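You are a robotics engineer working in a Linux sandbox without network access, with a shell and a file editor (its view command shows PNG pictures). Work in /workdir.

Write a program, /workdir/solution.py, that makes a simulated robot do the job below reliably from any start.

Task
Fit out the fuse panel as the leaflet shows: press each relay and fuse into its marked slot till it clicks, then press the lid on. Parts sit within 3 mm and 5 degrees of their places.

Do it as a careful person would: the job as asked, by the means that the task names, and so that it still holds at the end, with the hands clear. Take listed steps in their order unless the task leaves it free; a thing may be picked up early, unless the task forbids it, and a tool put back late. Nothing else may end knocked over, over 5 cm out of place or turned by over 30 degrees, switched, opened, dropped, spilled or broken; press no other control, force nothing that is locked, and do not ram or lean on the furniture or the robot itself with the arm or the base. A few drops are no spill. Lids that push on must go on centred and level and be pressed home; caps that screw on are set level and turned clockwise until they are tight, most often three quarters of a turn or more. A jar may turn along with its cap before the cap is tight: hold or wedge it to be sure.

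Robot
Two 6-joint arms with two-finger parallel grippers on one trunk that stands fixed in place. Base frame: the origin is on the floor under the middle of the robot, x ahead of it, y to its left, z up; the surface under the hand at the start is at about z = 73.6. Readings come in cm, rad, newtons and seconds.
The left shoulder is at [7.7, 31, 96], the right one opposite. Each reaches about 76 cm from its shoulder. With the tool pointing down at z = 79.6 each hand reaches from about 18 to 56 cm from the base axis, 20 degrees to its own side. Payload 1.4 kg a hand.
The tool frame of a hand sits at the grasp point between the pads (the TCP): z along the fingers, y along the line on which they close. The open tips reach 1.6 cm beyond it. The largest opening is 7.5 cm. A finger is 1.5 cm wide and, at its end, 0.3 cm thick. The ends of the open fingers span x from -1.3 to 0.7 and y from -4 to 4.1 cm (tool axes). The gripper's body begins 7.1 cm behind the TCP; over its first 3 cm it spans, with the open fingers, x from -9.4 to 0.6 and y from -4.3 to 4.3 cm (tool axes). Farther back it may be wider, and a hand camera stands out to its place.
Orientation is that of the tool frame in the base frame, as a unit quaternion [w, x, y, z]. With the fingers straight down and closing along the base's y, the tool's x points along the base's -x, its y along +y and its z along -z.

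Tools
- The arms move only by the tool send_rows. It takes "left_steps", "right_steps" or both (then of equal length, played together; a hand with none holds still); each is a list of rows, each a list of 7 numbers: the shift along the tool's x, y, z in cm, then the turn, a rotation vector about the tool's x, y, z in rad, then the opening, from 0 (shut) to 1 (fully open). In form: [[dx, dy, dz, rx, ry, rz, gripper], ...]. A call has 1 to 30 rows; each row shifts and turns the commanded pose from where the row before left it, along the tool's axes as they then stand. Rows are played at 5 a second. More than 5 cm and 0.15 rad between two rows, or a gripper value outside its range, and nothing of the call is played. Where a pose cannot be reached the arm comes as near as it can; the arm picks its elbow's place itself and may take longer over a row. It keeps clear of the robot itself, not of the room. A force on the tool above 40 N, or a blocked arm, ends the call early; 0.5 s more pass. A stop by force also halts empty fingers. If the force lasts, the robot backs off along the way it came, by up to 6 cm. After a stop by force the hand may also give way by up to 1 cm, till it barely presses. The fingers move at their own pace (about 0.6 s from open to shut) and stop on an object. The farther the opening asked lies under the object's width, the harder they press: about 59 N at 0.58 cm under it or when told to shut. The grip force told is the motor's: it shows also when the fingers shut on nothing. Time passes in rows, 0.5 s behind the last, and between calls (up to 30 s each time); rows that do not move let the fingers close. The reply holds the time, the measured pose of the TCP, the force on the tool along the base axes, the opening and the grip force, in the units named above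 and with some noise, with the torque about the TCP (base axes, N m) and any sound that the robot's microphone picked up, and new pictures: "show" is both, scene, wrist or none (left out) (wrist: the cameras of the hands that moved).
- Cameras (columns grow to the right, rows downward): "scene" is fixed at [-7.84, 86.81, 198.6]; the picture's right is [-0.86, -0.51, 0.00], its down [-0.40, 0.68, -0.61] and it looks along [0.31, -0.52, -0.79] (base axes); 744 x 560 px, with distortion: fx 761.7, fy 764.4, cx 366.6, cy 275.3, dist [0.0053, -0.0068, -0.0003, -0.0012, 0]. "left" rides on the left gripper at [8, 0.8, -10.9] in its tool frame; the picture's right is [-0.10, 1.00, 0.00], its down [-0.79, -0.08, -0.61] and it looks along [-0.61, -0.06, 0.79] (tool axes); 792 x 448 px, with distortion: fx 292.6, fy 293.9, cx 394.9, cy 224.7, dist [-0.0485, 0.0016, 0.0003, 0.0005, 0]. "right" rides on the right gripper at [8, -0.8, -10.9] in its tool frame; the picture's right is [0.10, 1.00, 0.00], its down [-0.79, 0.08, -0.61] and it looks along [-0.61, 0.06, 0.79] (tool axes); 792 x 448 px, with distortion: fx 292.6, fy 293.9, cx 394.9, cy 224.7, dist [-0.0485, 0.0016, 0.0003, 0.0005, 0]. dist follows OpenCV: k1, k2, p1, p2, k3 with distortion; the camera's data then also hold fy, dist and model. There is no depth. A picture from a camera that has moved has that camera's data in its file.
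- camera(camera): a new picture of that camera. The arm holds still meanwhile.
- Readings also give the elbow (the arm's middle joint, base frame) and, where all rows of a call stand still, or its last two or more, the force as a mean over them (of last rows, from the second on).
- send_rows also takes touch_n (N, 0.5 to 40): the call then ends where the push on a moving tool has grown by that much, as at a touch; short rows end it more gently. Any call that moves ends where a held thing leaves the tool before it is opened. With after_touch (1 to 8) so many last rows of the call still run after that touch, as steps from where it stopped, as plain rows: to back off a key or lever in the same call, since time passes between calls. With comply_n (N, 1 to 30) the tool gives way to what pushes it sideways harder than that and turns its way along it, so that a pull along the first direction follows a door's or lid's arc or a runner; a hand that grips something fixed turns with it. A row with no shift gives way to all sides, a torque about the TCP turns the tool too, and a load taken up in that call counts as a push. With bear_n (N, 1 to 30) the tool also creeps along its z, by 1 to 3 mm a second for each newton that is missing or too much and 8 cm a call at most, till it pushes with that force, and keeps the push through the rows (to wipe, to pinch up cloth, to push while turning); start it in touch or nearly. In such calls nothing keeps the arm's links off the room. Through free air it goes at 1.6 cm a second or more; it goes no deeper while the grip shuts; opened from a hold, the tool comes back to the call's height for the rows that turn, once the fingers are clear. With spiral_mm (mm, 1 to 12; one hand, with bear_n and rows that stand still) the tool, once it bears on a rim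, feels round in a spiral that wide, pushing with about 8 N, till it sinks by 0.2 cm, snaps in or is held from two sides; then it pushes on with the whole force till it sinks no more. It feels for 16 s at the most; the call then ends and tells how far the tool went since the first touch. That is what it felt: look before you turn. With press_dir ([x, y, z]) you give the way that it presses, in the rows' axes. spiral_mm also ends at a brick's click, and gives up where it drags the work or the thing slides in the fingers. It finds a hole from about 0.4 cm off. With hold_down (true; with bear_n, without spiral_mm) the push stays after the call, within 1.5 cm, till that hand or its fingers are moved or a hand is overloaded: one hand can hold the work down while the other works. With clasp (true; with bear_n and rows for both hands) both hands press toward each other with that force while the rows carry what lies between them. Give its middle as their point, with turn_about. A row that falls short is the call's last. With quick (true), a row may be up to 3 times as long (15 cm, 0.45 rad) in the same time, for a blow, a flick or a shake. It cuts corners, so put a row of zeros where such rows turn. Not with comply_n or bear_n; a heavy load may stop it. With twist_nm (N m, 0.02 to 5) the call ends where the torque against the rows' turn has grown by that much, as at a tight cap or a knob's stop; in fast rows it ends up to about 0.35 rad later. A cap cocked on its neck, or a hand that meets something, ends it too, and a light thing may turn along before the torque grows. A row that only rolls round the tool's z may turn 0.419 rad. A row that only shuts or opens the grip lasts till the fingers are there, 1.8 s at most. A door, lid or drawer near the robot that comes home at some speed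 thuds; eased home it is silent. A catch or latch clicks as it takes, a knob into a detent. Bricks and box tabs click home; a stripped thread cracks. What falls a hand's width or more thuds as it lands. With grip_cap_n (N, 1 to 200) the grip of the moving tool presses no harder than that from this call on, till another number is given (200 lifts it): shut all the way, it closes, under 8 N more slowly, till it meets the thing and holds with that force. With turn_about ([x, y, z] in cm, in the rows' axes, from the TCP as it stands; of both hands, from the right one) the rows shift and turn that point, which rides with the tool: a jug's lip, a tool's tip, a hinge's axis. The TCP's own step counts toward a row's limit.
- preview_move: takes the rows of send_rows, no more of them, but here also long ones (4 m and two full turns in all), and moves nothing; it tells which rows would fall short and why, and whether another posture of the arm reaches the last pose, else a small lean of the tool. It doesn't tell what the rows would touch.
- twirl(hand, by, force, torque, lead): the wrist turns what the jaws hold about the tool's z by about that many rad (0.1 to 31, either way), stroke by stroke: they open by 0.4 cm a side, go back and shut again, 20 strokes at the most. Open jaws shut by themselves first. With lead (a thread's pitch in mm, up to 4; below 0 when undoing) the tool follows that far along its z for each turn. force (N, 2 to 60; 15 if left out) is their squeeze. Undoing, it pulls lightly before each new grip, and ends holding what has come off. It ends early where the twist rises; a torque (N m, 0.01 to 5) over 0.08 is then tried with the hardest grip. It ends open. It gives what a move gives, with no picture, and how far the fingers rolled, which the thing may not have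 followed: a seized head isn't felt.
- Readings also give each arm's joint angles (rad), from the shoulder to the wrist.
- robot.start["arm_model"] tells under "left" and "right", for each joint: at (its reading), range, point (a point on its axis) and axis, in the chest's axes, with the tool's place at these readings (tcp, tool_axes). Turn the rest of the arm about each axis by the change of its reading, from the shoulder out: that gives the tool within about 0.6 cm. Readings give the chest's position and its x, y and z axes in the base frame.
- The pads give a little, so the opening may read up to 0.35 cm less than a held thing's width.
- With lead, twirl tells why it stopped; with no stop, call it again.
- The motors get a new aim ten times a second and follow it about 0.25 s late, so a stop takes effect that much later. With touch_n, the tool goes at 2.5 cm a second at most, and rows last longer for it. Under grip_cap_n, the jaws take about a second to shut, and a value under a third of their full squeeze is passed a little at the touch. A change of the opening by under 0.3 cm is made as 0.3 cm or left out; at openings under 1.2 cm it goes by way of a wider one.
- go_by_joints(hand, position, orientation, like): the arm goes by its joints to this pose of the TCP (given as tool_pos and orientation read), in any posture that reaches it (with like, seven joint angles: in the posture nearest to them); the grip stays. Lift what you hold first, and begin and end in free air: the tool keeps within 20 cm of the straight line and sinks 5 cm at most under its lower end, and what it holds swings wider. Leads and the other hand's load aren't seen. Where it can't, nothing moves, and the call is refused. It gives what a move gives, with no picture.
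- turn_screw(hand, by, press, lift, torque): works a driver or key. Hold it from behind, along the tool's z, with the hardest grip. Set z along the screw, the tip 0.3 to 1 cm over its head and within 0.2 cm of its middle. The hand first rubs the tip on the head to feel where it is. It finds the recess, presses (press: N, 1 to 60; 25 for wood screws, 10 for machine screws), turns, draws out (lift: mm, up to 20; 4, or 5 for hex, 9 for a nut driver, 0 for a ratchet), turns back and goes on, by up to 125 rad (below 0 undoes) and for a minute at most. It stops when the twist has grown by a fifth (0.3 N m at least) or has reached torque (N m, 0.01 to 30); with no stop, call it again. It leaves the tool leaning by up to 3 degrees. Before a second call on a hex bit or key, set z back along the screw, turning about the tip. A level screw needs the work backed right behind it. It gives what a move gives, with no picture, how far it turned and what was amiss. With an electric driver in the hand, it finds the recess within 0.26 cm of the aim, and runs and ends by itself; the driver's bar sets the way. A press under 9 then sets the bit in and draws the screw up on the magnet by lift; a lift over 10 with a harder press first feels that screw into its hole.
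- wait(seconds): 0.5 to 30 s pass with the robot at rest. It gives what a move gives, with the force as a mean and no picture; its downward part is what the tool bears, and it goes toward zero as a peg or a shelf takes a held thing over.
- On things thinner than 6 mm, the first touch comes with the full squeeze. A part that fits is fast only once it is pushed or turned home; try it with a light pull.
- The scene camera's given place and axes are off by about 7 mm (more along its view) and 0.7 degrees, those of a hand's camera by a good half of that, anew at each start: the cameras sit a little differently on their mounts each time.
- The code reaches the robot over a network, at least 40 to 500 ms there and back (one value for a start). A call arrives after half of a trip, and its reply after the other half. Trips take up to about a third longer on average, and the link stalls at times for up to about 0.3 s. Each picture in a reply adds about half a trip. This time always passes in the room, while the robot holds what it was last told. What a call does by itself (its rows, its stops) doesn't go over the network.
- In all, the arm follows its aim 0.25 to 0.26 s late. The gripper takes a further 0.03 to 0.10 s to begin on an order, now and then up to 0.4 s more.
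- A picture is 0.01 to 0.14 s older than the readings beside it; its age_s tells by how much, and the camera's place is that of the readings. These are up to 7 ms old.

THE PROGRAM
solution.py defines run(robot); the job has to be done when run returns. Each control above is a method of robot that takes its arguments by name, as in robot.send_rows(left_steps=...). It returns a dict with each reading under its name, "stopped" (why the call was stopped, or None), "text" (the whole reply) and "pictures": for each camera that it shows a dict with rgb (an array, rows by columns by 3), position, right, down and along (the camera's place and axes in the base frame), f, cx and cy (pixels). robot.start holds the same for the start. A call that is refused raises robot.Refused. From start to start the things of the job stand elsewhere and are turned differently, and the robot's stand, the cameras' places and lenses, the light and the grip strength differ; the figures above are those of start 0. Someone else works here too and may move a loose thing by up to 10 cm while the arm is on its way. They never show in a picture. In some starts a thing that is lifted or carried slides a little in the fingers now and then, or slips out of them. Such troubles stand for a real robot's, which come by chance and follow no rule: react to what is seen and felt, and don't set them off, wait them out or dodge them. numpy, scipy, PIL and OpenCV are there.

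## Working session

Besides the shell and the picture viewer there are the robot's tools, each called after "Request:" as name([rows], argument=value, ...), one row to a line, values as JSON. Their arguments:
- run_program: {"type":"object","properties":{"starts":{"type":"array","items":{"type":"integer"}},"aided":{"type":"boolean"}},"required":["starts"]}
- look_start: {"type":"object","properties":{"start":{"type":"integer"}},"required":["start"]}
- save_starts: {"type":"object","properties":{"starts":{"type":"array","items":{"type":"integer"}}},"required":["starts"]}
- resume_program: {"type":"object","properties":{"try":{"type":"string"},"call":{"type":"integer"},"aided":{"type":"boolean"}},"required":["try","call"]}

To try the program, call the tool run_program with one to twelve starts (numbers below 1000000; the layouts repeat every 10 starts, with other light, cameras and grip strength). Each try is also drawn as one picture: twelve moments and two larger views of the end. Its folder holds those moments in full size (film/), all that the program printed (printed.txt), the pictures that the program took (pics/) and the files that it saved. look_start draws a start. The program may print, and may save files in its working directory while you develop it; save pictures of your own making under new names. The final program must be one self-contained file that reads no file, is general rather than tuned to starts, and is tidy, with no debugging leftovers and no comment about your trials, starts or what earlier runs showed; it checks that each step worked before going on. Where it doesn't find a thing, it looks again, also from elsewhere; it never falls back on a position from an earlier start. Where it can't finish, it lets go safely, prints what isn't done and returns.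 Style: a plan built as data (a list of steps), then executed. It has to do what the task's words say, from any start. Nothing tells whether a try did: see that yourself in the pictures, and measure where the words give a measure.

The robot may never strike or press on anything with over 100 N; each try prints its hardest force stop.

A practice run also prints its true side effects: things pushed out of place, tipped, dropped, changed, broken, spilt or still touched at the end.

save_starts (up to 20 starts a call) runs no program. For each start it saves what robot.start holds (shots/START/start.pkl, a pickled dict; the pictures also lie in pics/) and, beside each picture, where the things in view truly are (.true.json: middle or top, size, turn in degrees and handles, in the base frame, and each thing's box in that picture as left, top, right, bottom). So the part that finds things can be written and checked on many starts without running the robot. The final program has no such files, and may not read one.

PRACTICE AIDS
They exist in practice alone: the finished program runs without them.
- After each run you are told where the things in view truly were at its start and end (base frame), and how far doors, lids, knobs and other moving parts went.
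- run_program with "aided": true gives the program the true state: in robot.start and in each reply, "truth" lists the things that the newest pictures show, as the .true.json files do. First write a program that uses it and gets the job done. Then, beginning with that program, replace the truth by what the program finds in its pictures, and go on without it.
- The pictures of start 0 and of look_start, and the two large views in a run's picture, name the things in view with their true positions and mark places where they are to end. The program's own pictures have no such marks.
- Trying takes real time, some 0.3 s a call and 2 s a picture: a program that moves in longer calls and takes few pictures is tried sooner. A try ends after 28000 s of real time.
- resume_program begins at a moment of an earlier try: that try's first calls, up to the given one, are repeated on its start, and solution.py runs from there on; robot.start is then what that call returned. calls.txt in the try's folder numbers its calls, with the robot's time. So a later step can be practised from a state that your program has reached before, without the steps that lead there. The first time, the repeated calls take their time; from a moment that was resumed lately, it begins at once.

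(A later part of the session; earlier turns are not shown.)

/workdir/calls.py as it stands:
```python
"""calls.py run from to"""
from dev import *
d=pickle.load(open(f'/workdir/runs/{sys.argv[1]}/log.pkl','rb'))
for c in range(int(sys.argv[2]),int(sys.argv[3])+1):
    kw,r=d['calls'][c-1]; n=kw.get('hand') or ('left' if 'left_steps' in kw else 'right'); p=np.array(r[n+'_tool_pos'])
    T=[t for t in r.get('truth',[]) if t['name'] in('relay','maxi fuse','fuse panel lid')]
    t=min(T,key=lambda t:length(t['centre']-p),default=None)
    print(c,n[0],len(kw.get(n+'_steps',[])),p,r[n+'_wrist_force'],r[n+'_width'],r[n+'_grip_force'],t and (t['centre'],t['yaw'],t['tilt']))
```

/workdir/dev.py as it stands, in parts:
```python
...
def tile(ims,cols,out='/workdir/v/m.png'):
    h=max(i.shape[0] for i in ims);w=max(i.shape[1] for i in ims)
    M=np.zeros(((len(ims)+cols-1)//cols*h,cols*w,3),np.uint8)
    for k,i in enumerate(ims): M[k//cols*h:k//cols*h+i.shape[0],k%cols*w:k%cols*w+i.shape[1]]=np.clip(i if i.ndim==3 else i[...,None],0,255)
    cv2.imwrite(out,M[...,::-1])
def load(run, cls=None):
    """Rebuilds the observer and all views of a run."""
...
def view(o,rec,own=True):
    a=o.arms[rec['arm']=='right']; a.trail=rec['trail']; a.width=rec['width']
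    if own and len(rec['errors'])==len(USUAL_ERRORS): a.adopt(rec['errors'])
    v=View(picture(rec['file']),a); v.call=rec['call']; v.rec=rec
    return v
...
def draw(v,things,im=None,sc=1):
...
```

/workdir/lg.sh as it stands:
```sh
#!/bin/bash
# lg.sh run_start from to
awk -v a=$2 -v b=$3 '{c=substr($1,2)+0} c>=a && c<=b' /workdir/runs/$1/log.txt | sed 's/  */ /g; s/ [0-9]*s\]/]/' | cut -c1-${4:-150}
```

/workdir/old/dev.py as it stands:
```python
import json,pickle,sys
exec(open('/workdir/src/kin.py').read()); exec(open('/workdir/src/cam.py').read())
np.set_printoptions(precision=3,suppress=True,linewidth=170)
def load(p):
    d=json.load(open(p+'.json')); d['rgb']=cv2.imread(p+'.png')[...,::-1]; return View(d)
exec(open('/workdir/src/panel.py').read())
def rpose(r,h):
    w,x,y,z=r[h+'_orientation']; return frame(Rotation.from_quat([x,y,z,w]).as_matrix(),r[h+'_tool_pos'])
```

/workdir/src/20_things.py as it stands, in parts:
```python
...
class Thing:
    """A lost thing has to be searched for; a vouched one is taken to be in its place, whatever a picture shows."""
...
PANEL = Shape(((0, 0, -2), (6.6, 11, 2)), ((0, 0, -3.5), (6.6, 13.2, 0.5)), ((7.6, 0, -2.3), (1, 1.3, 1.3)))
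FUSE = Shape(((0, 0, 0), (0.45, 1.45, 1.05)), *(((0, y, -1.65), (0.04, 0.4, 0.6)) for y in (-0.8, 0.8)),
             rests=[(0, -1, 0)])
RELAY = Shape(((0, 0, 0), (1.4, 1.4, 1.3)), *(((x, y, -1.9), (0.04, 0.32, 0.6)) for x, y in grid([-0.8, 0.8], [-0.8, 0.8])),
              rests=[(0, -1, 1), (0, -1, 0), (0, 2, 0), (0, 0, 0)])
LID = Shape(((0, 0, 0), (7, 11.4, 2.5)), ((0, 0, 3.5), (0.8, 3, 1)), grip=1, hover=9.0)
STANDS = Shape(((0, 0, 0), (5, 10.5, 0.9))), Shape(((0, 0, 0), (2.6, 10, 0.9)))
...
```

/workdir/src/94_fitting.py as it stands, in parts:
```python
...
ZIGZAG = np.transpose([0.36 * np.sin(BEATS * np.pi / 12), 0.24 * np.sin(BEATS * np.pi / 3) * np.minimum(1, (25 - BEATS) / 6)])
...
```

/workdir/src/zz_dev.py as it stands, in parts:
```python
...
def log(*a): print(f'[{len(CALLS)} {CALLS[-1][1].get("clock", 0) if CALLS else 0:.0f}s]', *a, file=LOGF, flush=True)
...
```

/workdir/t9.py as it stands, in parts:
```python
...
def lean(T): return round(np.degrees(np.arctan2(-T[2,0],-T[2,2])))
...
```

Request:
run_program(starts=[4,79,64,21,38,30,22,25], aided=true)

```text
start 4: the program ran to its end; ended at 1187 s after 525 calls; force stops 0; side effects: panel fuse is still touched; picture: runs/026_start4/film.png
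truly, at the start (base frame, cm): relay middle [74.2, 29.6, 76.1], turned -105.0 degrees; relay middle [51.9, 49.5, 76.1], turned 136.0 degrees; relay middle [44.0, 44.1, 76.4], turned -16.0 degrees; relay middle [29.4, 37.7, 76.1], turned -78.0 degrees; maxi fuse middle [18.9, 74.8, 75.2], turned -83.0 degrees; maxi fuse middle [37.5, 39.0, 75.2], turned -123.0 degrees; maxi fuse middle [24.2, 42.0, 75.2], turned 34.0 degrees; maxi fuse middle [1.8, 49.7, 75.2], turned -70.0 degrees; maxi fuse middle [39.1, 69.1, 75.2], turned 49.0 degrees; maxi fuse middle [12.4, 47.0, 75.2], turned 8.0 degrees; maxi fuse middle [19.6, 89.3, 75.2], turned -7.0 degrees; maxi fuse middle [11.7, 91.0, 75.2], turned -58.0 degrees; maxi fuse middle [14.5, 53.9, 75.2], turned 158.0 degrees; maxi fuse middle [20.7, 48.5, 75.2], turned -114.0 degrees; fuse panel lid middle [75.6, 50.1, 78.2], turned -5.0 degrees; fuse stand middle [6.4, 69.3, 75.6], turned -30.0 degrees
truly, at the end (base frame, cm): relay middle [74.2, 29.6, 76.1], turned -105.0 degrees; relay middle [51.9, 49.5, 76.1], turned 136.0 degrees; relay middle [44.0, 44.1, 76.4], turned -16.0 degrees; relay middle [50.2, 22.4, 76.1], turned 98.0 degrees; relay middle [29.4, 37.7, 76.1], turned -78.0 degrees; maxi fuse middle [38.3, 51.2, 81.9], turned 149.0 degrees; maxi fuse middle [37.5, 39.0, 75.2], turned -123.0 degrees; maxi fuse middle [24.2, 42.0, 75.2], turned 34.0 degrees; maxi fuse middle [1.8, 49.7, 75.2], turned -70.0 degrees; maxi fuse middle [39.1, 69.1, 75.2], turned 49.0 degrees; maxi fuse middle [12.4, 47.0, 75.2], turned 8.0 degrees; maxi fuse middle [19.6, 89.3, 75.2], turned -7.0 degrees; maxi fuse middle [11.7, 91.0, 75.2], turned -58.0 degrees; maxi fuse middle [14.5, 53.9, 75.2], turned 158.0 degrees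; maxi fuse middle [20.7, 48.5, 75.2], turned -114.0 degrees; fuse panel lid middle [75.6, 50.1, 78.2], turned -5.0 degrees

start 79: the program ran to its end; ended at 1308 s after 516 calls; force stops 0; side effects: panel relay is still touched; picture: runs/026_start79/film.png
truly, at the start (base frame, cm): relay middle [0.6, -55.1, 76.3], turned -19.0 degrees; relay middle [44.0, -58.4, 76.3], turned 91.0 degrees; relay middle [17.8, -73.7, 76.3], turned -32.0 degrees; relay middle [49.3, -51.5, 76.3], turned -53.0 degrees; relay middle [17.8, -45.5, 76.3], turned -30.0 degrees; maxi fuse middle [24.4, -26.9, 75.4], turned 83.0 degrees; maxi fuse middle [51.6, -43.9, 75.4], turned 146.0 degrees; maxi fuse middle [62.5, -29.0, 75.4], turned -125.0 degrees; maxi fuse middle [30.7, -23.9, 75.4], turned 54.0 degrees; maxi fuse middle [22.8, -36.0, 75.4], turned -100.0 degrees; maxi fuse middle [36.2, -18.6, 75.4], turned 108.0 degrees; maxi fuse middle [45.1, -8.0, 75.4], turned 115.0 degrees; maxi fuse middle [64.1, -17.2, 75.4], turned -26.0 degrees; maxi fuse middle [57.6, -39.4, 75.4], turned 23.0 degrees; maxi fuse middle [30.6, -31.1, 75.4], turned -6.0 degrees; fuse panel lid middle [30.3, -86.6, 78.4], turned 173.0 degrees
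truly, at the end (base frame, cm): relay middle [44.0, -58.4, 76.3], turned 91.0 degrees; relay middle [38.0, -45.7, 82.1], turned 56.0 degrees; relay middle [49.3, -51.5, 76.3], turned -53.0 degrees; relay middle [17.8, -45.5, 76.3], turned -30.0 degrees; maxi fuse middle [24.4, -26.9, 75.4], turned 83.0 degrees; maxi fuse middle [51.6, -43.9, 75.4], turned 146.0 degrees; maxi fuse middle [62.5, -29.0, 75.4], turned -125.0 degrees; maxi fuse middle [30.7, -23.9, 75.4], turned 54.0 degrees; maxi fuse middle [22.8, -36.0, 75.4], turned -100.0 degrees; maxi fuse middle [36.2, -18.6, 75.4], turned 108.0 degrees; maxi fuse middle [45.1, -8.0, 75.4], turned 115.0 degrees; maxi fuse middle [64.1, -17.2, 75.4], turned -26.0 degrees; maxi fuse middle [57.6, -39.4, 75.4], turned 23.0 degrees; maxi fuse middle [30.6, -31.1, 75.4], turned -6.0 degrees; fuse panel lid middle [30.3, -86.6, 78.4], turned 173.0 degrees; fuse panel leaflet middle [62.4, -62.4, 88.2], turned -126.0 degrees

start 64: the program ran to its end; ended at 1354 s after 509 calls; force stops 0; side effects: panel fuse is still touched; picture: runs/026_start64/film.png
truly, at the start (base frame, cm): relay middle [57.6, -30.5, 75.2], turned -150.0 degrees; relay middle [55.9, -0.7, 75.2], turned 91.0 degrees; relay middle [46.5, 1.1, 75.4], turned -61.0 degrees; relay middle [35.6, -18.6, 75.2], turned 53.0 degrees; relay middle [31.7, 6.9, 75.2], turned -123.0 degrees; maxi fuse middle [50.5, 40.5, 74.2], turned -128.0 degrees; maxi fuse middle [38.3, 2.1, 74.2], turned -168.0 degrees; maxi fuse middle [31.0, 13.6, 74.2], turned -11.0 degrees; maxi fuse middle [20.6, 34.9, 74.2], turned -115.0 degrees; maxi fuse middle [60.7, 22.2, 74.2], turned 4.0 degrees; maxi fuse middle [26.2, 25.5, 74.2], turned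 -37.0 degrees; maxi fuse middle [61.2, 50.3, 74.2], turned -52.0 degrees; maxi fuse middle [56.8, 57.1, 74.2], turned -103.0 degrees; maxi fuse middle [32.6, 28.8, 74.2], turned 113.0 degrees; maxi fuse middle [33.2, 20.7, 74.2], turned -159.0 degrees; fuse panel lid middle [73.1, -17.0, 77.3], turned -50.0 degrees
truly, at the end (base frame, cm): relay middle [57.6, -30.5, 75.2], turned -150.0 degrees; relay middle [55.9, -0.7, 75.2], turned 91.0 degrees; relay middle [46.5, 1.1, 75.4], turned -61.0 degrees; relay middle [35.6, -18.6, 75.2], turned 53.0 degrees; relay middle [31.7, 6.9, 75.2], turned -123.0 degrees; maxi fuse middle [50.5, 40.5, 74.2], turned -128.0 degrees; maxi fuse middle [47.3, 19.9, 80.9], turned 105.0 degrees; maxi fuse middle [31.0, 13.6, 74.2], turned -11.0 degrees; maxi fuse middle [20.6, 34.9, 74.2], turned -115.0 degrees; maxi fuse middle [60.7, 22.2, 74.2], turned 4.0 degrees; maxi fuse middle [26.2, 25.5, 74.2], turned -37.0 degrees; maxi fuse middle [61.2, 50.3, 74.2], turned -52.0 degrees; maxi fuse middle [56.8, 57.1, 74.2], turned -103.0 degrees; maxi fuse middle [32.6, 28.8, 74.2], turned 113.0 degrees; maxi fuse middle [33.2, 20.7, 74.2], turned -159.0 degrees; fuse panel lid middle [73.1, -17.0, 77.3], turned -50.0 degrees

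start 21: the program ran to its end; ended at 1129 s after 497 calls; force stops 1, the hardest at 40 N; side effects: panel fuse is still touched; picture: runs/026_start21/film.png
truly, at the start (base frame, cm): relay middle [36.7, -10.5, 74.5], turned 162.0 degrees; relay middle [52.5, -37.5, 74.5], turned 154.0 degrees; relay middle [35.4, -55.7, 74.5], turned -148.0 degrees; relay middle [37.9, -20.0, 74.5], turned -86.0 degrees; relay middle [46.5, -31.7, 74.5], turned -119.0 degrees; maxi fuse middle [38.1, 23.2, 73.5], turned -86.0 degrees; maxi fuse middle [69.7, -9.1, 73.5], turned -2.0 degrees; maxi fuse middle [57.5, 37.3, 73.5], turned 58.0 degrees; maxi fuse middle [74.0, 11.0, 73.5], turned 102.0 degrees; maxi fuse middle [67.1, 9.5, 73.5], turned 14.0 degrees; maxi fuse middle [40.1, 5.1, 73.5], turned -69.0 degrees; maxi fuse middle [52.9, 30.4, 73.5], turned -81.0 degrees; maxi fuse middle [30.1, 4.2, 73.5], turned -88.0 degrees; maxi fuse middle [41.3, -5.2, 73.5], turned 157.0 degrees; maxi fuse middle [40.0, 16.4, 73.5], turned 170.0 degrees; fuse panel lid middle [58.3, -56.3, 76.6], turned 87.0 degrees
truly, at the end (base frame, cm): relay middle [36.7, -10.5, 74.5], turned 162.0 degrees; relay middle [52.5, -37.5, 74.5], turned 154.0 degrees; relay middle [35.4, -55.7, 74.5], turned -148.0 degrees; relay middle [37.9, -20.0, 74.5], turned -86.0 degrees; relay middle [46.5, -31.7, 74.5], turned -119.0 degrees; maxi fuse middle [38.1, 23.2, 73.5], turned -86.0 degrees; maxi fuse middle [69.7, -9.1, 73.5], turned -2.0 degrees; maxi fuse middle [57.5, 37.3, 73.5], turned 58.0 degrees; maxi fuse middle [74.0, 11.0, 73.5], turned 102.0 degrees; maxi fuse middle [67.1, 9.5, 73.5], turned 14.0 degrees; maxi fuse middle [40.1, 5.1, 73.5], turned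 -69.0 degrees; maxi fuse middle [52.9, 30.4, 73.5], turned -81.0 degrees; maxi fuse middle [30.1, 4.2, 73.5], turned -88.0 degrees; maxi fuse middle [53.7, -11.5, 78.8], turned 80.0 degrees; maxi fuse middle [40.0, 16.4, 73.5], turned 170.0 degrees; fuse panel lid middle [58.3, -56.3, 76.6], turned 87.0 degrees
^^^^^^^^^^^^^^
  File "solution.py", line 2089, in new
    r = old(*a, **k)
  File "solution.py", line 387, in play
    raise Setback(f"the {self.name} arm stopped: {stopped or 'out of reach'}")
<run_path>.Setback: the right arm stopped: stopped in row 15 (right hand): the force on the tool passed its limit at 40 N (the readings are from after the stop); the commanded pose is now the measured one

start 38: the program ran to its end; ended at 1371 s after 545 calls; force stops 0; side effects: panel relay is still touched; picture: runs/026_start38/film.png
truly, at the start (base frame, cm): relay middle [47.5, -22.3, 75.7], turned -46.0 degrees; relay middle [31.2, -6.8, 75.7], turned -97.0 degrees; relay middle [52.9, -55.3, 75.7], turned -10.0 degrees; relay middle [39.4, -19.3, 75.7], turned -18.0 degrees; relay middle [34.2, -33.1, 75.7], turned -71.0 degrees; maxi fuse middle [71.3, 19.3, 74.7], turned 17.0 degrees; maxi fuse middle [32.7, -19.2, 74.7], turned 95.0 degrees; maxi fuse middle [67.3, 26.3, 74.7], turned 43.0 degrees; maxi fuse middle [60.8, 12.2, 74.7], turned -124.0 degrees; maxi fuse middle [40.9, 16.4, 74.7], turned -104.0 degrees; maxi fuse middle [65.6, 2.8, 74.7], turned -125.0 degrees; maxi fuse middle [49.8, 9.0, 74.9], turned 44.0 degrees; maxi fuse middle [40.8, 2.0, 74.7], turned -18.0 degrees; maxi fuse middle [71.4, 10.8, 74.7], turned 180.0 degrees; maxi fuse middle [28.1, 14.5, 74.7], turned -21.0 degrees; fuse panel lid middle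 [58.1, -35.0, 77.8], turned 87.0 degrees
truly, at the end (base frame, cm): relay middle [47.5, -22.3, 75.7], turned -46.0 degrees; relay middle [55.3, -1.9, 82.4], turned -92.0 degrees; relay middle [52.9, -55.3, 75.7], turned -10.0 degrees; relay middle [39.4, -19.3, 75.7], turned -18.0 degrees; relay middle [34.2, -33.1, 75.7], turned -71.0 degrees; maxi fuse middle [71.3, 19.3, 74.7], turned 17.0 degrees; maxi fuse middle [32.7, -19.2, 74.7], turned 95.0 degrees; maxi fuse middle [67.3, 26.3, 74.7], turned 43.0 degrees; maxi fuse middle [60.8, 12.2, 74.7], turned -124.0 degrees; maxi fuse middle [40.9, 16.4, 74.7], turned -104.0 degrees; maxi fuse middle [65.6, 2.8, 74.7], turned -125.0 degrees; maxi fuse middle [49.8, 9.0, 74.9], turned 44.0 degrees; maxi fuse middle [40.8, 2.0, 74.7], turned -18.0 degrees; maxi fuse middle [71.4, 10.8, 74.7], turned 180.0 degrees; maxi fuse middle [28.1, 14.5, 74.7], turned -21.0 degrees; fuse panel lid middle [58.1, -35.0, 77.8], turned 87.0 degrees

start 30: the program ran to its end; ended at 1165 s after 477 calls; force stops 0; side effects: panel fuse is still touched; picture: runs/026_start30/film.png
truly, at the start (base frame, cm): relay middle [37.2, -12.6, 75.1], turned 27.0 degrees; relay middle [54.8, -14.0, 75.1], turned 147.0 degrees; relay middle [32.6, 5.9, 75.1], turned 5.0 degrees; relay middle [34.0, -34.1, 75.1], turned 79.0 degrees; relay middle [25.9, -12.4, 75.1], turned 34.0 degrees; maxi fuse middle [33.1, 38.6, 74.1], turned -39.0 degrees; maxi fuse middle [62.8, 4.3, 74.1], turned 76.0 degrees; maxi fuse middle [35.8, 46.2, 74.1], turned 20.0 degrees; maxi fuse middle [55.1, 33.9, 74.1], turned 12.0 degrees; maxi fuse middle [30.8, 32.9, 74.1], turned 89.0 degrees; maxi fuse middle [62.3, 28.4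, 74.1], turned 125.0 degrees; maxi fuse middle [64.8, 20.3, 74.1], turned -127.0 degrees; maxi fuse middle [33.1, 16.4, 74.1], turned 99.0 degrees; maxi fuse middle [56.4, 48.1, 74.1], turned 10.0 degrees; maxi fuse middle [37.9, 53.0, 74.1], turned 59.0 degrees; fuse panel lid middle [71.6, -31.2, 77.2], turned 52.0 degrees
truly, at the end (base frame, cm): relay middle [37.2, -12.6, 75.1], turned 27.0 degrees; relay middle [54.8, -14.0, 75.1], turned 147.0 degrees; relay middle [32.6, 5.9, 75.1], turned 5.0 degrees; relay middle [34.0, -34.1, 75.1], turned 79.0 degrees; relay middle [25.9, -12.4, 75.1], turned 34.0 degrees; maxi fuse middle [62.8, 4.3, 74.1], turned 76.0 degrees; maxi fuse middle [55.1, 33.9, 74.1], turned 12.0 degrees; maxi fuse middle [62.3, 28.4, 74.1], turned 125.0 degrees; maxi fuse middle [64.8, 20.3, 74.1], turned -127.0 degrees; maxi fuse middle [45.8, 7.4, 81.0], turned 96.0 degrees; maxi fuse middle [56.4, 48.1, 74.1], turned 10.0 degrees; maxi fuse middle [37.9, 53.0, 74.1], turned 59.0 degrees; fuse panel lid middle [71.6, -31.2, 77.2], turned 52.0 degrees; relay stand middle [46.3, -22.8, 74.6], turned -84.0 degrees; fuse stand middle [46.2, 37.5, 74.6], turned -84.0 degrees; fuse panel leaflet middle [81.2, 11.9, 86.9], turned -79.0 degrees

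start 22: the program ran to its end; ended at 67 s after 31 calls; force stops 0; side effects: panel relay is still touched; picture: runs/026_start22/film.png
truly, at the start (base frame, cm): relay middle [30.0, -20.1, 75.5], turned -12.0 degrees; relay middle [48.4, -12.9, 75.8], turned -88.0 degrees; relay middle [31.3, -29.7, 75.5], turned -85.0 degrees; relay middle [35.7, 3.1, 75.5], turned 49.0 degrees; relay middle [32.3, -3.8, 75.5], turned -63.0 degrees; maxi fuse middle [67.2, -4.5, 74.5], turned -4.0 degrees; maxi fuse middle [54.7, 18.9, 74.5], turned 167.0 degrees; maxi fuse middle [70.7, 31.7, 74.5], turned -97.0 degrees; maxi fuse middle [61.2, 27.0, 74.5], turned 154.0 degrees; maxi fuse middle [37.7, 11.1, 74.5], turned 102.0 degrees; maxi fuse middle [26.7, 9.8, 74.5], turned 3.0 degrees; maxi fuse middle [63.4, 13.6, 74.5], turned -16.0 degrees; maxi fuse middle [41.0, 19.0, 74.5], turned 96.0 degrees; maxi fuse middle [61.0, 21.6, 74.5], turned 175.0 degrees; maxi fuse middle [27.0, 43.6, 74.5], turned -27.0 degrees; fuse panel lid middle [64.0, -30.3, 77.6], turned 96.0 degrees
truly, at the end (base frame, cm): relay middle [30.0, -20.1, 75.5], turned -12.0 degrees; relay middle [48.4, -12.9, 75.8], turned -88.0 degrees; relay middle [31.3, -29.7, 75.5], turned -85.0 degrees; relay middle [35.7, 3.1, 75.5], turned 49.0 degrees; relay middle [58.0, -1.0, 83.5], turned -88.0 degrees; maxi fuse middle [67.2, -4.5, 74.5], turned -4.0 degrees; maxi fuse middle [54.7, 18.9, 74.5], turned 167.0 degrees; maxi fuse middle [70.7, 31.7, 74.5], turned -97.0 degrees; maxi fuse middle [61.2, 27.0, 74.5], turned 154.0 degrees; maxi fuse middle [37.7, 11.1, 74.5], turned 102.0 degrees; maxi fuse middle [26.8, 9.9, 74.5], turned 4.0 degrees; maxi fuse middle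 [63.4, 13.6, 74.5], turned -16.0 degrees; maxi fuse middle [41.0, 19.0, 74.5], turned 96.0 degrees; maxi fuse middle [61.0, 21.6, 74.5], turned 175.0 degrees; maxi fuse middle [27.0, 43.6, 74.5], turned -27.0 degrees; fuse panel lid middle [64.0, -30.3, 77.6], turned 96.0 degrees
amp
    self.play(commands[1:], **options)
    ~~~~~~~~~^^^^^^^^^^^^^^^^^^^^^^^^^
  File "solution.py", line 2089, in new
    r = old(*a, **k)
  File "solution.py", line 387, in play
    raise Setback(f"the {self.name} arm stopped: {stopped or 'out of reach'}")
<run_path>.Setback: the right arm stopped: stopped in row 3 (right hand): the arm was blocked; the commanded pose is now the measured one

start 25: the program ran to its end; ended at 1162 s after 478 calls; force stops 0; side effects: panel fuse is still touched; picture: runs/026_start25/film.png
truly, at the start (base frame, cm): relay middle [48.6, -55.3, 75.4], turned -41.0 degrees; relay middle [35.5, -5.1, 75.4], turned 137.0 degrees; relay middle [26.5, -17.8, 75.4], turned -51.0 degrees; relay middle [62.3, -16.7, 75.4], turned 171.0 degrees; relay middle [42.5, -18.6, 75.7], turned -91.0 degrees; maxi fuse middle [37.9, 1.1, 74.4], turned -68.0 degrees; maxi fuse middle [34.9, -16.3, 74.4], turned 126.0 degrees; maxi fuse middle [36.9, 9.2, 74.4], turned -174.0 degrees; maxi fuse middle [61.6, 12.7, 74.4], turned 17.0 degrees; maxi fuse middle [57.0, 18.6, 74.4], turned 71.0 degrees; maxi fuse middle [31.6, 21.7, 74.4], turned 51.0 degrees; maxi fuse middle [50.7, 12.1, 74.4], turned 61.0 degrees; maxi fuse middle [61.1, 4.8, 74.4], turned -5.0 degrees; maxi fuse middle [68.4, 27.7, 74.4], turned -104.0 degrees; maxi fuse middle [58.3, 28.0, 74.4], turned -44.0 degrees; fuse panel lid middle [53.8, -32.8, 77.5], turned -89.0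 degrees
truly, at the end (base frame, cm): relay middle [48.6, -55.3, 75.4], turned -41.0 degrees; relay middle [35.5, -5.1, 75.4], turned 137.0 degrees; relay middle [26.5, -17.8, 75.4], turned -51.0 degrees; relay middle [62.3, -16.7, 75.4], turned 171.0 degrees; relay middle [42.5, -18.6, 75.7], turned -91.0 degrees; maxi fuse middle [37.9, 1.1, 74.4], turned -68.0 degrees; maxi fuse middle [49.9, -8.7, 81.2], turned 89.0 degrees; maxi fuse middle [36.9, 9.2, 74.4], turned -174.0 degrees; maxi fuse middle [61.6, 12.7, 74.4], turned 17.0 degrees; maxi fuse middle [57.0, 18.6, 74.4], turned 71.0 degrees; maxi fuse middle [31.6, 21.7, 74.4], turned 51.0 degrees; maxi fuse middle [50.7, 12.1, 74.4], turned 61.0 degrees; maxi fuse middle [61.1, 4.8, 74.4], turned -5.0 degrees; maxi fuse middle [68.4, 27.7, 74.4], turned -104.0 degrees; maxi fuse middle [58.3, 28.0, 74.4], turned -44.0 degrees; fuse panel lid middle [53.8, -32.8, 77.5], turned -89.0 degrees
```

```bash
cd /workdir && cat > tr.py <<'E'
import sys,glob,re,collections
for f in sorted(glob.glob(f'runs/{sys.argv[1]}_*/log.txt')):
    R=collections.defaultdict(str); t=open(f).read()
    for m in re.finditer(r'TRIAL (\d+) (\w+) \[.*?\] \[.*?\] \[.*?\] (\S+)',t): R[m[2]]+='#' if float(m[3])<.85 else '?' if float(m[3])<1 else '.'
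    print(f.split('/')[1],re.findall(r'LEAN (\S+)',t),re.findall(r'MOVE fit (\S+)',t)[:1],' '.join(f'{k}:{v}' for k,v in R.items()))
E
python3 tr.py 026; ./lg.sh 026_start22 18 31 | grep -v snap; python3 calls.py 026_start22 20 31;  ./lg.sh 026_start21 480 497 | head; python3 calls.py 026_start21 488 497
```

```text
026_start21 ['24'] ['50'] A:.########### B:############ C:.#?######### D:.??######## E:########### F:########### G:.##########
026_start22 ['34'] ['PUMP'] 
026_start25 ['12'] ['40'] A:..#?#?###### B:#.####?##### C:...????##### D:###??#?##### E:##?######### F:############ G:#?##?#?#####
026_start30 ['53'] ['30'] A:############ B:############ C:#?########## D:?########### E:############ F:############ G:?###########
026_start38 ['-24'] ['FAN'] A:##.#?####### B:############ C:############ D:##.??####### E:############ F:############ G:##?#?#######
026_start4 ['12'] ['60'] A:.?#??####### B:###?######## C:.##?######## D:.?#?######## E:#?########## F:###?######## G:#?#?########
026_start64 ['0'] ['40'] A:..#?#????### B:###?#?###### C:..#?#????### D:..#?#??##### E:###?######## F:#?#?#?###### G:.?#?#??###?#
026_start79 ['12'] ['MAIN'] A:#..????????. B:##????????.. C:#??#??????#. D:#.????????.. E:#?#???????.. F:#?????????.. G:#?????????..
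[19] LEAN 34
[23] settled [ 0.15 -0.07 0.11 0.03 0.12 -0.09]
[30] !! stopped in row 3 (right hand): the arm was blocked; the commanded pose is now the measured one ['heard: pop', 'stopped in row 3 (right hand): 
[31] SETBACK the right arm stopped: stopped in row 3 (right hand): the arm was blocked; the commanded pose is now the measured one
[31] Traceback (most recent call last):
[31] END real 80 cpu 3 MB 306
20 r 18 [55.29 -1.83 86.43] [1.2, 1.2, 0.9] 3.7 0.1 ([55.8, -2.3, 78.9], -88.0, 0)
21 r 0 [55.31 -1.9  86.34] [-1.2, -1.2, -0.1] 3.7 0.0 ([55.8, -2.3, 78.9], -88.0, 0)
22 r 6 [55.08 -1.65 82.42] [0.1, -0.4, 1.0] 3.7 0.0 ([55.8, -2.3, 78.9], -88.0, 0)
23 r 4 [55.08 -1.59 80.89] [1.6, 0.2, 0.9] 3.7 0.0 ([55.8, -2.3, 78.9], -88.0, 0)
24 r 1 [55.05 -1.57 80.87] [-3.0, -3.1, 0.2] 2.7 50.5 ([55.8, -2.3, 78.9], -88.0, 0)
25 r 3 [55.15 -1.55 81.19] [6.7, 4.3, -4.5] 2.7 50.2 ([55.8, -2.3, 78.9], -88.0, 0)
26 r 3 [55.32 -1.73 81.36] [6.1, 3.9, -10.2] 2.7 49.7 ([55.8, -2.3, 78.9], -88.0, 0)
27 r 3 [55.42 -1.83 81.51] [5.9, 3.5, -14.1] 2.7 50.0 ([55.8, -2.3, 78.9], -88.0, 0)
28 r 3 [55.5  -1.85 81.69] [2.2, 1.7, -15.9] 2.7 50.5 ([55.8, -2.3, 79.0], -88.0, 1)
29 r 3 [55.57 -1.8  81.86] [0.3, 1.4, -18.9] 2.7 50.1 ([55.8, -2.3, 79.0], -88.0, 1)
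30 r 3 [57.34 -0.52 85.73] [3.5, 1.8, -1.0] 2.7 49.9 ([58.1, -0.9, 83.6], -88.0, 6)
31 r 0 [57.17 -0.54 85.5 ] [-10.7, -7.9, -1.3] 2.7 49.9 ([57.9, -1.1, 83.4], -88.0, 6)
[483] settled [-0.36 -0.08 1.21 -0.51 -0.73 0.27]
[485] bear 4 0.51 [ 0.08 0. 0.41 -0.09 -0.04 0.64] [-6.8, -1.7, 12.3] ([53.6, -11.6, 78.7], 80.0, 7)
[485] TRIAL 11 B [-0.29 -0.08] [-1.12 -0.02 0.65] [-1.25 -0.11] 0.51 ([53.6, -11.6, 78.7], 80.0, 7)
[489] settled [-0.38 -0.16 1.14 -0.72 -0.54 0.38]
[491] bear 4 0.51 [-0.02 0.09 0.41 0.06 -0.01 0.78] [-10.0, -4.1, 11.2] ([54.3, -11.6, 78.7], 81.0, 7)
[491] TRIAL 11 C [-0.29 -0.08] [-1.1 0.06 0.72] [-1.89 -0.36] 0.51 ([54.3, -11.6, 78.7], 81.0, 7)
[495] settled [-0.48 -0.14 1.24 -0.47 -0.89 0.35]
[496] !! stopped in row 15 (right hand): the force on the tool passed its limit at 40 N (the readings are from after the stop); the commanded pose is 
[497] SETBACK the right arm stopped: stopped in row 15 (right hand): the force on the tool passed its limit at 40 N (the readings are from after the s
[497] Traceback (most recent call last):
488 r 5 [ 52.29 -11.16  80.51] [2.7, 0.6, 0.3] 2.8 53.0 ([53.5, -11.9, 78.7], 80.0, 7)
489 r 5 [ 52.28 -11.15  80.54] [10.8, 2.3, -1.1] 2.8 52.6 ([53.5, -11.9, 78.7], 80.0, 7)
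490 r 29 [ 52.95 -10.93  80.41] [0.8, -0.2, 3.4] 2.8 52.8 ([54.2, -11.6, 78.8], 80.0, 9)
491 r 3 [ 53.21 -11.16  80.23] [-10.0, -4.1, 11.2] 2.8 52.8 ([54.3, -11.6, 78.7], 81.0, 7)
492 r 6 [ 54.07 -11.38  81.52] [10.1, 5.5, -0.9] 2.8 52.7 ([55.1, -11.8, 79.7], 80.0, 7)
493 r 5 [ 52.55 -11.23  80.54] [4.9, 1.4, 1.1] 2.8 53.4 ([53.7, -11.9, 78.7], 80.0, 8)
494 r 5 [ 52.41 -11.17  80.49] [0.8, 0.3, -0.2] 2.8 53.0 ([53.6, -11.9, 78.7], 80.0, 8)
495 r 5 [ 52.41 -11.16  80.49] [2.3, -0.2, 0.1] 2.8 52.8 ([53.6, -11.9, 78.7], 80.0, 8)
496 r 29 [ 52.59 -10.94  80.5 ] [0.3, -0.2, -0.3] 2.8 53.3 ([53.7, -11.5, 78.8], 80.0, 8)
497 r 0 [ 52.59 -10.91  80.5 ] [0.5, 0.2, 0.4] 2.8 52.7 ([53.7, -11.5, 78.8], 80.0, 8)
```

```bash
cd /workdir && cat > tr.py <<'E'
import sys,glob,re,collections,numpy as np
np.set_printoptions(precision=2,suppress=True,linewidth=200)
for f in sorted(glob.glob(f'runs/{sys.argv[1]}_*/log.txt')):
    R=collections.defaultdict(str); t=open(f).read(); H=[]
    z0=float(re.findall(r'bear 0.5 .*\(\[\S+, \S+, (\S+)\]',t)[0])
    for m in re.finditer(r'TRIAL (\d+) (\w+) \[.*?\] \[(.*?)\] \[.*?\] (\S+) \(\[\S+, \S+, (\S+)\]',t):
        z=float(m[5])-z0; R[m[2]]+='#' if z<.95 else '?' if z<1.05 else '.'; H.append((float(m[4])-z,float(m[3].split()[2])))
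    print(f.split('/')[1],re.findall(r'LEAN (\S+)',t),re.findall(r'MOVE fit (\S+)',t)[:1],' '.join(f'{k}:{v}' for k,v in R.items()))
    if H: print('    creep',np.array(H)[::7,0],'z0',np.array(H)[::7,1])
E
python3 tr.py 026
```

```text
026_start21 ['24'] ['50'] A:.##.#....... B:###.#..#.... C:.#.##.##.... D:.......#... E:#####..#... F:###.#...... G:.##.#......
    creep [-0.02 -0.1  -0.21 -0.26 -0.27 -0.35 -0.36 -0.4  -0.45 -0.5  -0.52 -0.59] z0 [1.55 1.63 1.46 1.47 1.24 1.44 1.44 1.12 0.96 0.81 0.74 0.7 ]
026_start22 ['34'] ['PUMP'] 
026_start25 ['12'] ['40'] A:..#.#.##.... B:#.####.##.#. C:........#... D:###..#.#.... E:##.######.## F:########.#.# G:#.##.#....#.
    creep [-0.1  -0.05 -0.07 -0.23 -0.27 -0.21 -0.28 -0.3  -0.28 -0.33 -0.39 -0.33] z0 [1.58 1.38 1.56 1.67 1.71 1.76 2.14 1.78 1.76 1.64 1.8  1.77]
026_start30 ['53'] ['30'] A:###.##.#.... B:#########.#. C:#.##.###..#. D:.####....... E:###########. F:###.#####.#. G:.####..#..#.
    creep [ 0.03 -0.17 -0.24 -0.28 -0.32 -0.31 -0.38 -0.35 -0.45 -0.47 -0.56 -0.55] z0 [1.58 1.56 1.55 1.6  1.46 1.34 1.49 1.46 1.86 1.56 1.4  1.55]
026_start38 ['-24'] ['FAN'] A:##.#........ B:#####.#..... C:#######.#... D:##.......... E:#######.#... F:#####....... G:##.#........
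    creep [-0.   -0.1  -0.09 -0.05 -0.21 -0.28 -0.27 -0.28 -0.34 -0.39 -0.39 -0.49] z0 [1.64 0.57 1.63 1.28 1.64 1.68 1.45 1.89 1.67 1.6  1.92 2.31]
026_start4 ['12'] ['60'] A:..#......... B:###.#..#.... C:.##......... D:..#......... E:#.######.... F:###.#..#.... G:#.#.#.......
    creep [-0.07 -0.16 -0.12 -0.18 -0.23 -0.31 -0.34 -0.39 -0.44 -0.48 -0.5  -0.52] z0 [1.6  1.5  1.57 1.63 1.29 1.31 1.39 1.42 1.37 1.42 1.44 1.54]
026_start64 ['0'] ['40'] A:..#.#....#.. B:###.#.#####. C:..#.#....... D:..#.#..#.#.. E:###.######.. F:#.#.#.##.#.. G:..#.#..#.#..
    creep [-0.06 -0.14 -0.18 -0.13 -0.19 -0.18 -0.21 -0.23 -0.35 -0.28 -0.4  -0.28] z0 [1.65 1.55 1.79 1.71 1.48 1.54 1.56 1.5  1.45 1.49 1.34 1.32]
026_start79 ['12'] ['MAIN'] A:#........... B:##.......... C:#..#......#. D:#........... E:#.#......... F:#........... G:#...........
    creep [ 0.07 -0.01 -0.08 -0.11 -0.12 -0.22 -0.19 -0.21 -0.21 -0.34 -0.23 -0.19] z0 [1.46 1.48 1.62 1.58 1.41 1.56 1.51 1.42 1.48 1.42 1.37 1.52]
```

```bash
cd /workdir && grep "TRIAL [0-5] [EBC]\|MOVE\|bear 0.5\|picked\|seat" runs/026_start79/log.txt | sed 's/  */ /g' | cut -c1-160 | head -40
```

```text
[4 15s] MOVE carry MAIN right 3.4 lean 48 -42 X [ 19.73 -73.01 76.52] [ 28. -68. 77.62] rest 0
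[11 33s] picked 2.72 [-0. -0.12 -0.06 -0.03 0. -0. ]
[17 47s] MOVE fit MAIN right 1.1 lean 24 24 [ 27.99 -67.89 77.62] [ 41.64 -45.83 80.42] rest 3
[23 60s] picked 2.72 [-0.11 -0. 0.11 -0. -0.06 -0.33]
[25 64s] seat [-0.04 -0.03 -0.01 0.05 -0.02 -0.01]
[34 84s] bear 0.5 0.04 [ 0.01 -0.01 0.03 -0.09 -0.3 0.17] [-3.0, 1.2, -0.2] ([40.1, -46.8, 79.7], 56.0, 1)
[48 108s] picked 2.72 [-0.01 -0.01 0.02 -0.02 0.4 0.07]
[50 111s] seat [-0.02 0.03 0. 0.13 -0.14 -0.05]
[57 133s] TRIAL 0 B [-0.18 -0.09] [-0.23 -0.14 1.6 ] [-0.09 -0.1 ] 0.66 ([40.1, -46.8, 80.3], 56.0, 0)
[61 145s] TRIAL 0 C [-0.18 -0.09] [-0.17 -0.09 1.62] [-0.06 -0.06] 0.65 ([40.1, -46.8, 80.3], 56.0, 0)
[69 168s] TRIAL 0 E [-0.18 -0.09] [-0.2 -0.11 1.61] [-0.08 -0.08] 0.61 ([40.1, -46.8, 80.3], 56.0, 0)
[87 218s] TRIAL 1 B [ 0.29 -0.08] [ 0.38 -0.09 1.57] [-0.08 -0.13] 0.47 ([40.1, -46.8, 80.3], 56.0, 1)
[92 231s] TRIAL 1 C [ 0.29 -0.08] [ 0.41 -0.03 1.47] [1.17 0.09] 0.97 ([38.8, -46.1, 80.8], 56.0, 1)
[100 254s] TRIAL 1 E [ 0.29 -0.08] [ 0.34 -0.05 1.52] [ 0.22 -0.1 ] 0.98 ([39.7, -46.4, 80.8], 56.0, 0)
[120 307s] TRIAL 2 B [-0.1 0.17] [-0.04 0.27 1.56] [0.2 0.21] 0.97 ([39.6, -46.6, 80.9], 56.0, 1)
[124 319s] TRIAL 2 C [-0.1 0.17] [0.09 0.12 1.59] [1.18 0.15] 0.97 ([38.7, -46.1, 80.8], 56.0, 0)
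[134 345s] TRIAL 2 E [-0.1 0.17] [0.01 0.18 1.56] [-0.32 0.11] 0.72 ([40.0, -46.9, 80.6], 56.0, 0)
[154 398s] TRIAL 3 B [-0.06 -0.29] [ 0.4 -0.24 1.46] [ 1.18 -0.11] 0.97 ([38.9, -45.9, 80.8], 56.0, 1)
[159 411s] TRIAL 3 C [-0.06 -0.29] [ 0.14 -0.23 1.63] [-0.27 -0.11] 0.61 ([40.1, -46.8, 80.5], 56.0, 0)
[169 438s] TRIAL 3 E [-0.06 -0.29] [ 0.26 -0.17 1.57] [ 1.18 -0.02] 0.93 ([38.9, -45.9, 80.8], 56.0, 0)
[193 497s] TRIAL 4 B [0.16 0.12] [0.6 0.28 1.48] [1.17 0.27] 0.96 ([38.7, -46.1, 80.8], 56.0, 1)
[199 512s] TRIAL 4 C [0.16 0.12] [0.67 0.24 1.57] [0.4 0.21] 0.97 ([39.4, -46.6, 80.9], 56.0, 0)
[211 542s] TRIAL 4 E [0.16 0.12] [0.62 0.27 1.47] [1.14 0.23] 0.98 ([38.7, -46.1, 80.9], 56.0, 1)
[235 601s] TRIAL 5 B [-0.3 0.03] [-0.11 0.14 1.56] [1.15 0.28] 0.99 ([38.7, -46.1, 80.8], 56.0, 1)
[241 616s] TRIAL 5 C [-0.3 0.03] [0.1 0.12 1.65] [0.22 0.15] 0.93 ([39.6, -46.6, 80.9], 56.0, 0)
[252 644s] TRIAL 5 E [-0.3 0.03] [-0.1 0.11 1.56] [0.29 0.17] 0.94 ([39.5, -46.6, 80.9], 56.0, 1)
```

```bash
cd /workdir
./lg.sh 025_start22 372 412 150 | grep -v "settled"; python3 calls.py 025_start22 374 392
```

```text
[373] seat [ 0.03 -0.01 0.03 0.02 0.02 0.11]
[376] rub [ 0.12 -0.08] ([51.4, -2.4, 79.5], 92.0, 1)
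[377] bear 8.0 0.66 [ 0.19 -0.01 0.27 -0.24 -0.73 -0.52] [1.2, -2.6, 9.9] ([51.4, -2.4, 79.1], 92.0, 1)
[378] bear 13.0 0.52 [ 0.34 -0.21 -0.05 -0.64 -1.16 -0.4 ] [2.8, -2.2, 10.8] ([51.4, -2.4, 78.9], 92.0, 1)
[379] !! None ['heard: snap']
[379] bear 18.0 0.27 [ 0.61 -0.4 -0.62 -1.35 -1.64 -0.51] [1.7, -0.1, 16.9] ([51.4, -2.4, 78.6], 92.0, 1)
[380] bear 4 0.10 [ 0.09 0. -0.08 -0.18 -0.21 -0.31] [0.8, -2.9, 4.4] ([51.4, -2.4, 78.6], 92.0, 1)
[381] bear 0.5 -0.05 [ 0.07 0.05 -0.07 -0.05 -0.42 -0.07] [-3.7, 4.1, -0.7] ([51.4, -2.4, 78.6], 92.0, 1)
[383] STEP 14 fit 60 A into slot 5 of row 2
[383] MOVE carry 60 A right 4.0 lean 22 22 [ 57.69 -17.76 74.7 ] [ 30. -20. 74.7] rest 0
[389] SETBACK the fingers missed the 60 A
[394] spot 60 A [0.54 0.81 0. ] [ 58.36 -16.75 74.7 ] 0
[404] spot 60 A [0.54 0.75 0. ] [ 58.24 -16.9 74.7 ] 0
374 l 7 [50.59 -1.6  80.66] [-6.8, 7.7, 1.8] 2.81 49.8 ([51.4, -2.4, 80.0], 92.0, 0)
375 l 4 [50.86 -1.45 80.9 ] [2.4, -2.2, -1.8] 2.81 49.6 ([51.5, -2.4, 80.2], 92.0, 1)
376 l 29 [50.63 -1.47 80.15] [1.1, -1.6, 1.3] 2.81 50.1 ([51.4, -2.4, 79.5], 92.0, 1)
377 l 3 [50.49 -1.45 79.64] [1.2, -2.6, 9.9] 2.81 49.9 ([51.4, -2.4, 79.1], 92.0, 1)
378 l 3 [50.35 -1.22 79.34] [2.8, -2.2, 10.8] 2.81 49.9 ([51.4, -2.4, 78.9], 92.0, 1)
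379 l 3 [50.   -1.15 78.8 ] [1.7, -0.1, 16.9] 2.81 50.4 ([51.4, -2.4, 78.6], 92.0, 1)
380 l 3 [50.54 -1.53 79.27] [0.8, -2.9, 4.4] 2.81 49.7 ([51.4, -2.4, 78.6], 92.0, 1)
381 l 3 [50.57 -1.56 79.29] [-3.7, 4.1, -0.7] 2.81 50.0 ([51.4, -2.4, 78.6], 92.0, 1)
382 l 1 [50.57 -1.57 79.3 ] [-1.1, 1.1, 1.1] 3.4 0.1 ([51.4, -2.4, 78.6], 92.0, 0)
383 l 6 [50.67 -1.45 84.24] [0.9, 0.7, -0.3] 3.4 0.1 ([51.4, -2.4, 78.6], 92.0, 0)
384 l 24 [ 15.72  48.78 101.88] [2.2, 2.9, 2.0] 3.4 0.2 ([27.0, 43.6, 74.5], -27.0, 90)
385 r 24 [ 58.29 -15.78  81.58] [1.6, -0.1, 0.1] 4.29 0.1 ([58.8, -14.2, 74.5], -10.0, 90)
386 r 0 [ 58.14 -15.83  81.31] [14.6, 2.2, -1.4] 4.29 0.1 ([58.8, -14.2, 74.5], -10.0, 90)
387 r 6 [ 58.06 -15.32  77.78] [0.2, 0.1, 1.2] 4.29 0.0 ([58.8, -14.2, 74.5], -10.0, 90)
388 r 4 [ 58.24 -15.38  76.31] [-5.7, -1.1, 0.0] 4.29 0.0 ([59.8, -14.3, 75.6], -9.0, 90)
389 r 1 [ 58.15 -15.42  76.25] [-4.9, -1.6, 0.3] 0.78 50.2 ([58.0, -14.2, 75.6], 166.0, 90)
390 r 1 [ 58.19 -15.39  76.27] [-3.8, -1.2, 0.7] 2.18 0.2 ([58.0, -14.2, 75.6], -95.0, 90)
391 r 6 [ 58.21 -15.48  81.4 ] [-13.7, -2.5, -1.3] 2.18 0.2 ([58.0, -14.2, 75.6], -95.0, 90)
392 r 8 [ 54.35 -23.23  88.33] [-1.5, 0.1, -0.8] 7.47 0.1 ([58.0, -14.2, 75.6], -95.0, 90)
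```

```bash
cd /workdir && grep "MOVE\|SETBACK" runs/025_start22/log.txt | sed 's/  */ /g' | head -14; grep -A8 "MOVE drag 60 A" runs/025_start22/log.txt | sed 's/  */ /g'| cut -c1-140; grep "MOVE fit" runs/025_start22/log.txt | sed 's/  */ /g' | sed -n '5p;9p'
cat > /tmp/a.py <<'E'
from dev import *
o=load('025_start22'); ims=[]
S=[PANEL,FUSE,RELAY,LID,*STANDS]
for rec in o.d['views']:
    if rec['call'] in (385,389,392,393,394) or 72<=rec['call']<=80:
        v=view(o,rec); T=[Thing(k,S[s],p) for k,s,p,_ in rec['things'] if k=='60 A']; print(rec['call'],end=' ')
        ims.append(cv2.resize(draw(v,T),None,fx=.66,fy=.66,interpolation=cv2.INTER_AREA))
tile(ims,3)
E
python3 - < /tmp/a.py
```

```text
[40 148s] MOVE drag 40 A left 7.1 lean 37 37 X [63.21 24.75 74.7 ] [59.59 38.27 74.7 ] rest 0
[49 202s] MOVE drag 50 A left 7.5 lean 37 37 X [62.48 19.35 74.7 ] [62.48 33.35 74.7 ] rest 0
[58 226s] MOVE drag 30 A left 8.7 lean 37 37 X [64.16 10.2 74.7 ] [60.54 23.73 74.7 ] rest 0
[60 232s] SETBACK the 30 A is not where it was
[66 252s] MOVE drag 60 A right 9.1 lean 17 17 [67.26 -8.16 74.7 ] [ 57.36 -18.06 74.7 ] rest 0
[76 286s] MOVE drag 30 A left 14.9 lean 20 20 [65.38 1.55 74.7 ] [65.38 15.55 74.7 ] rest 0
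[87 319s] SETBACK the 30 A is not where it was
[92 333s] MOVE drag 30 A left 14.8 lean 14 14 [65.33 5.18 74.7 ] [65.33 19.18 74.7 ] rest 0
[102 361s] MOVE drag 30 A left 8.0 lean 37 37 X [65.55 18.5 74.7 ] [62.96 28.16 74.7 ] rest 0
[111 386s] MOVE carry FAN right 3.8 lean -12 -12 X [ 28.87 -21.03 75.65] [ 32. -16. 75.65] rest 0
[126 422s] MOVE fit FAN left 1.8 lean 48 -42 X [ 31.89 -16.12 75.65] [56.32 8.43 79.55] rest 0
[145 473s] MOVE carry FAN right 4.2 lean 26 26 X [ 47.95 -15.76 75.65] [ 38. -12. 75.65] rest 0
[158 505s] MOVE fit FAN left 2.0 lean -37 53 X [ 37.59 -12.13 75.65] [56.23 4.03 79.55] rest 0
[185 579s] MOVE fit MAIN right 1.7 lean -37 53 X [ 30.26 -30.3 75.65] [56.14 -0.37 79.55] rest 0
[66 252s] MOVE drag 60 A right 9.1 lean 17 17 [67.26 -8.16 74.7 ] [ 57.36 -18.06 74.7 ] rest 0
[68 262s] snap 67 [-0.01 -0.04 0.15 1.16 -0.02 -0.04] 0.78
[70 266s] settled [ 0.02 0.04 -0.03 -0.17 0.25 -0.03]
[76 286s] MOVE drag 30 A left 14.9 lean 20 20 [65.38 1.55 74.7 ] [65.38 15.55 74.7 ] rest 0
[79 300s] snap 78 [ 0.01 0.06 0.08 0.01 -0.01 0.06] 0.63
[81 304s] settled [ 0.11 0.12 0.04 -0.37 0.32 0.17]
[87 319s] snap 87 [ 0. -0.37 -0. 0.8 0. -0. ] 0.03
[87 319s] snap 87 [ 0. -0.12 0.27 4.63 0.01 -0. ] 0.03
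[87 319s] SETBACK the 30 A is not where it was
[236 702s] MOVE fit PUMP right 1.2 lean 42 42 [35.86 -8. 76.75] [55.96 -9.17 79.55] rest 3
[365 1013s] MOVE fit 40 A left 1.1 lean -37 53 [29.74 18.17 74.7 ] [51.65 -4.68 79.3 ] rest 0
76 78 385 392 393 394 
```

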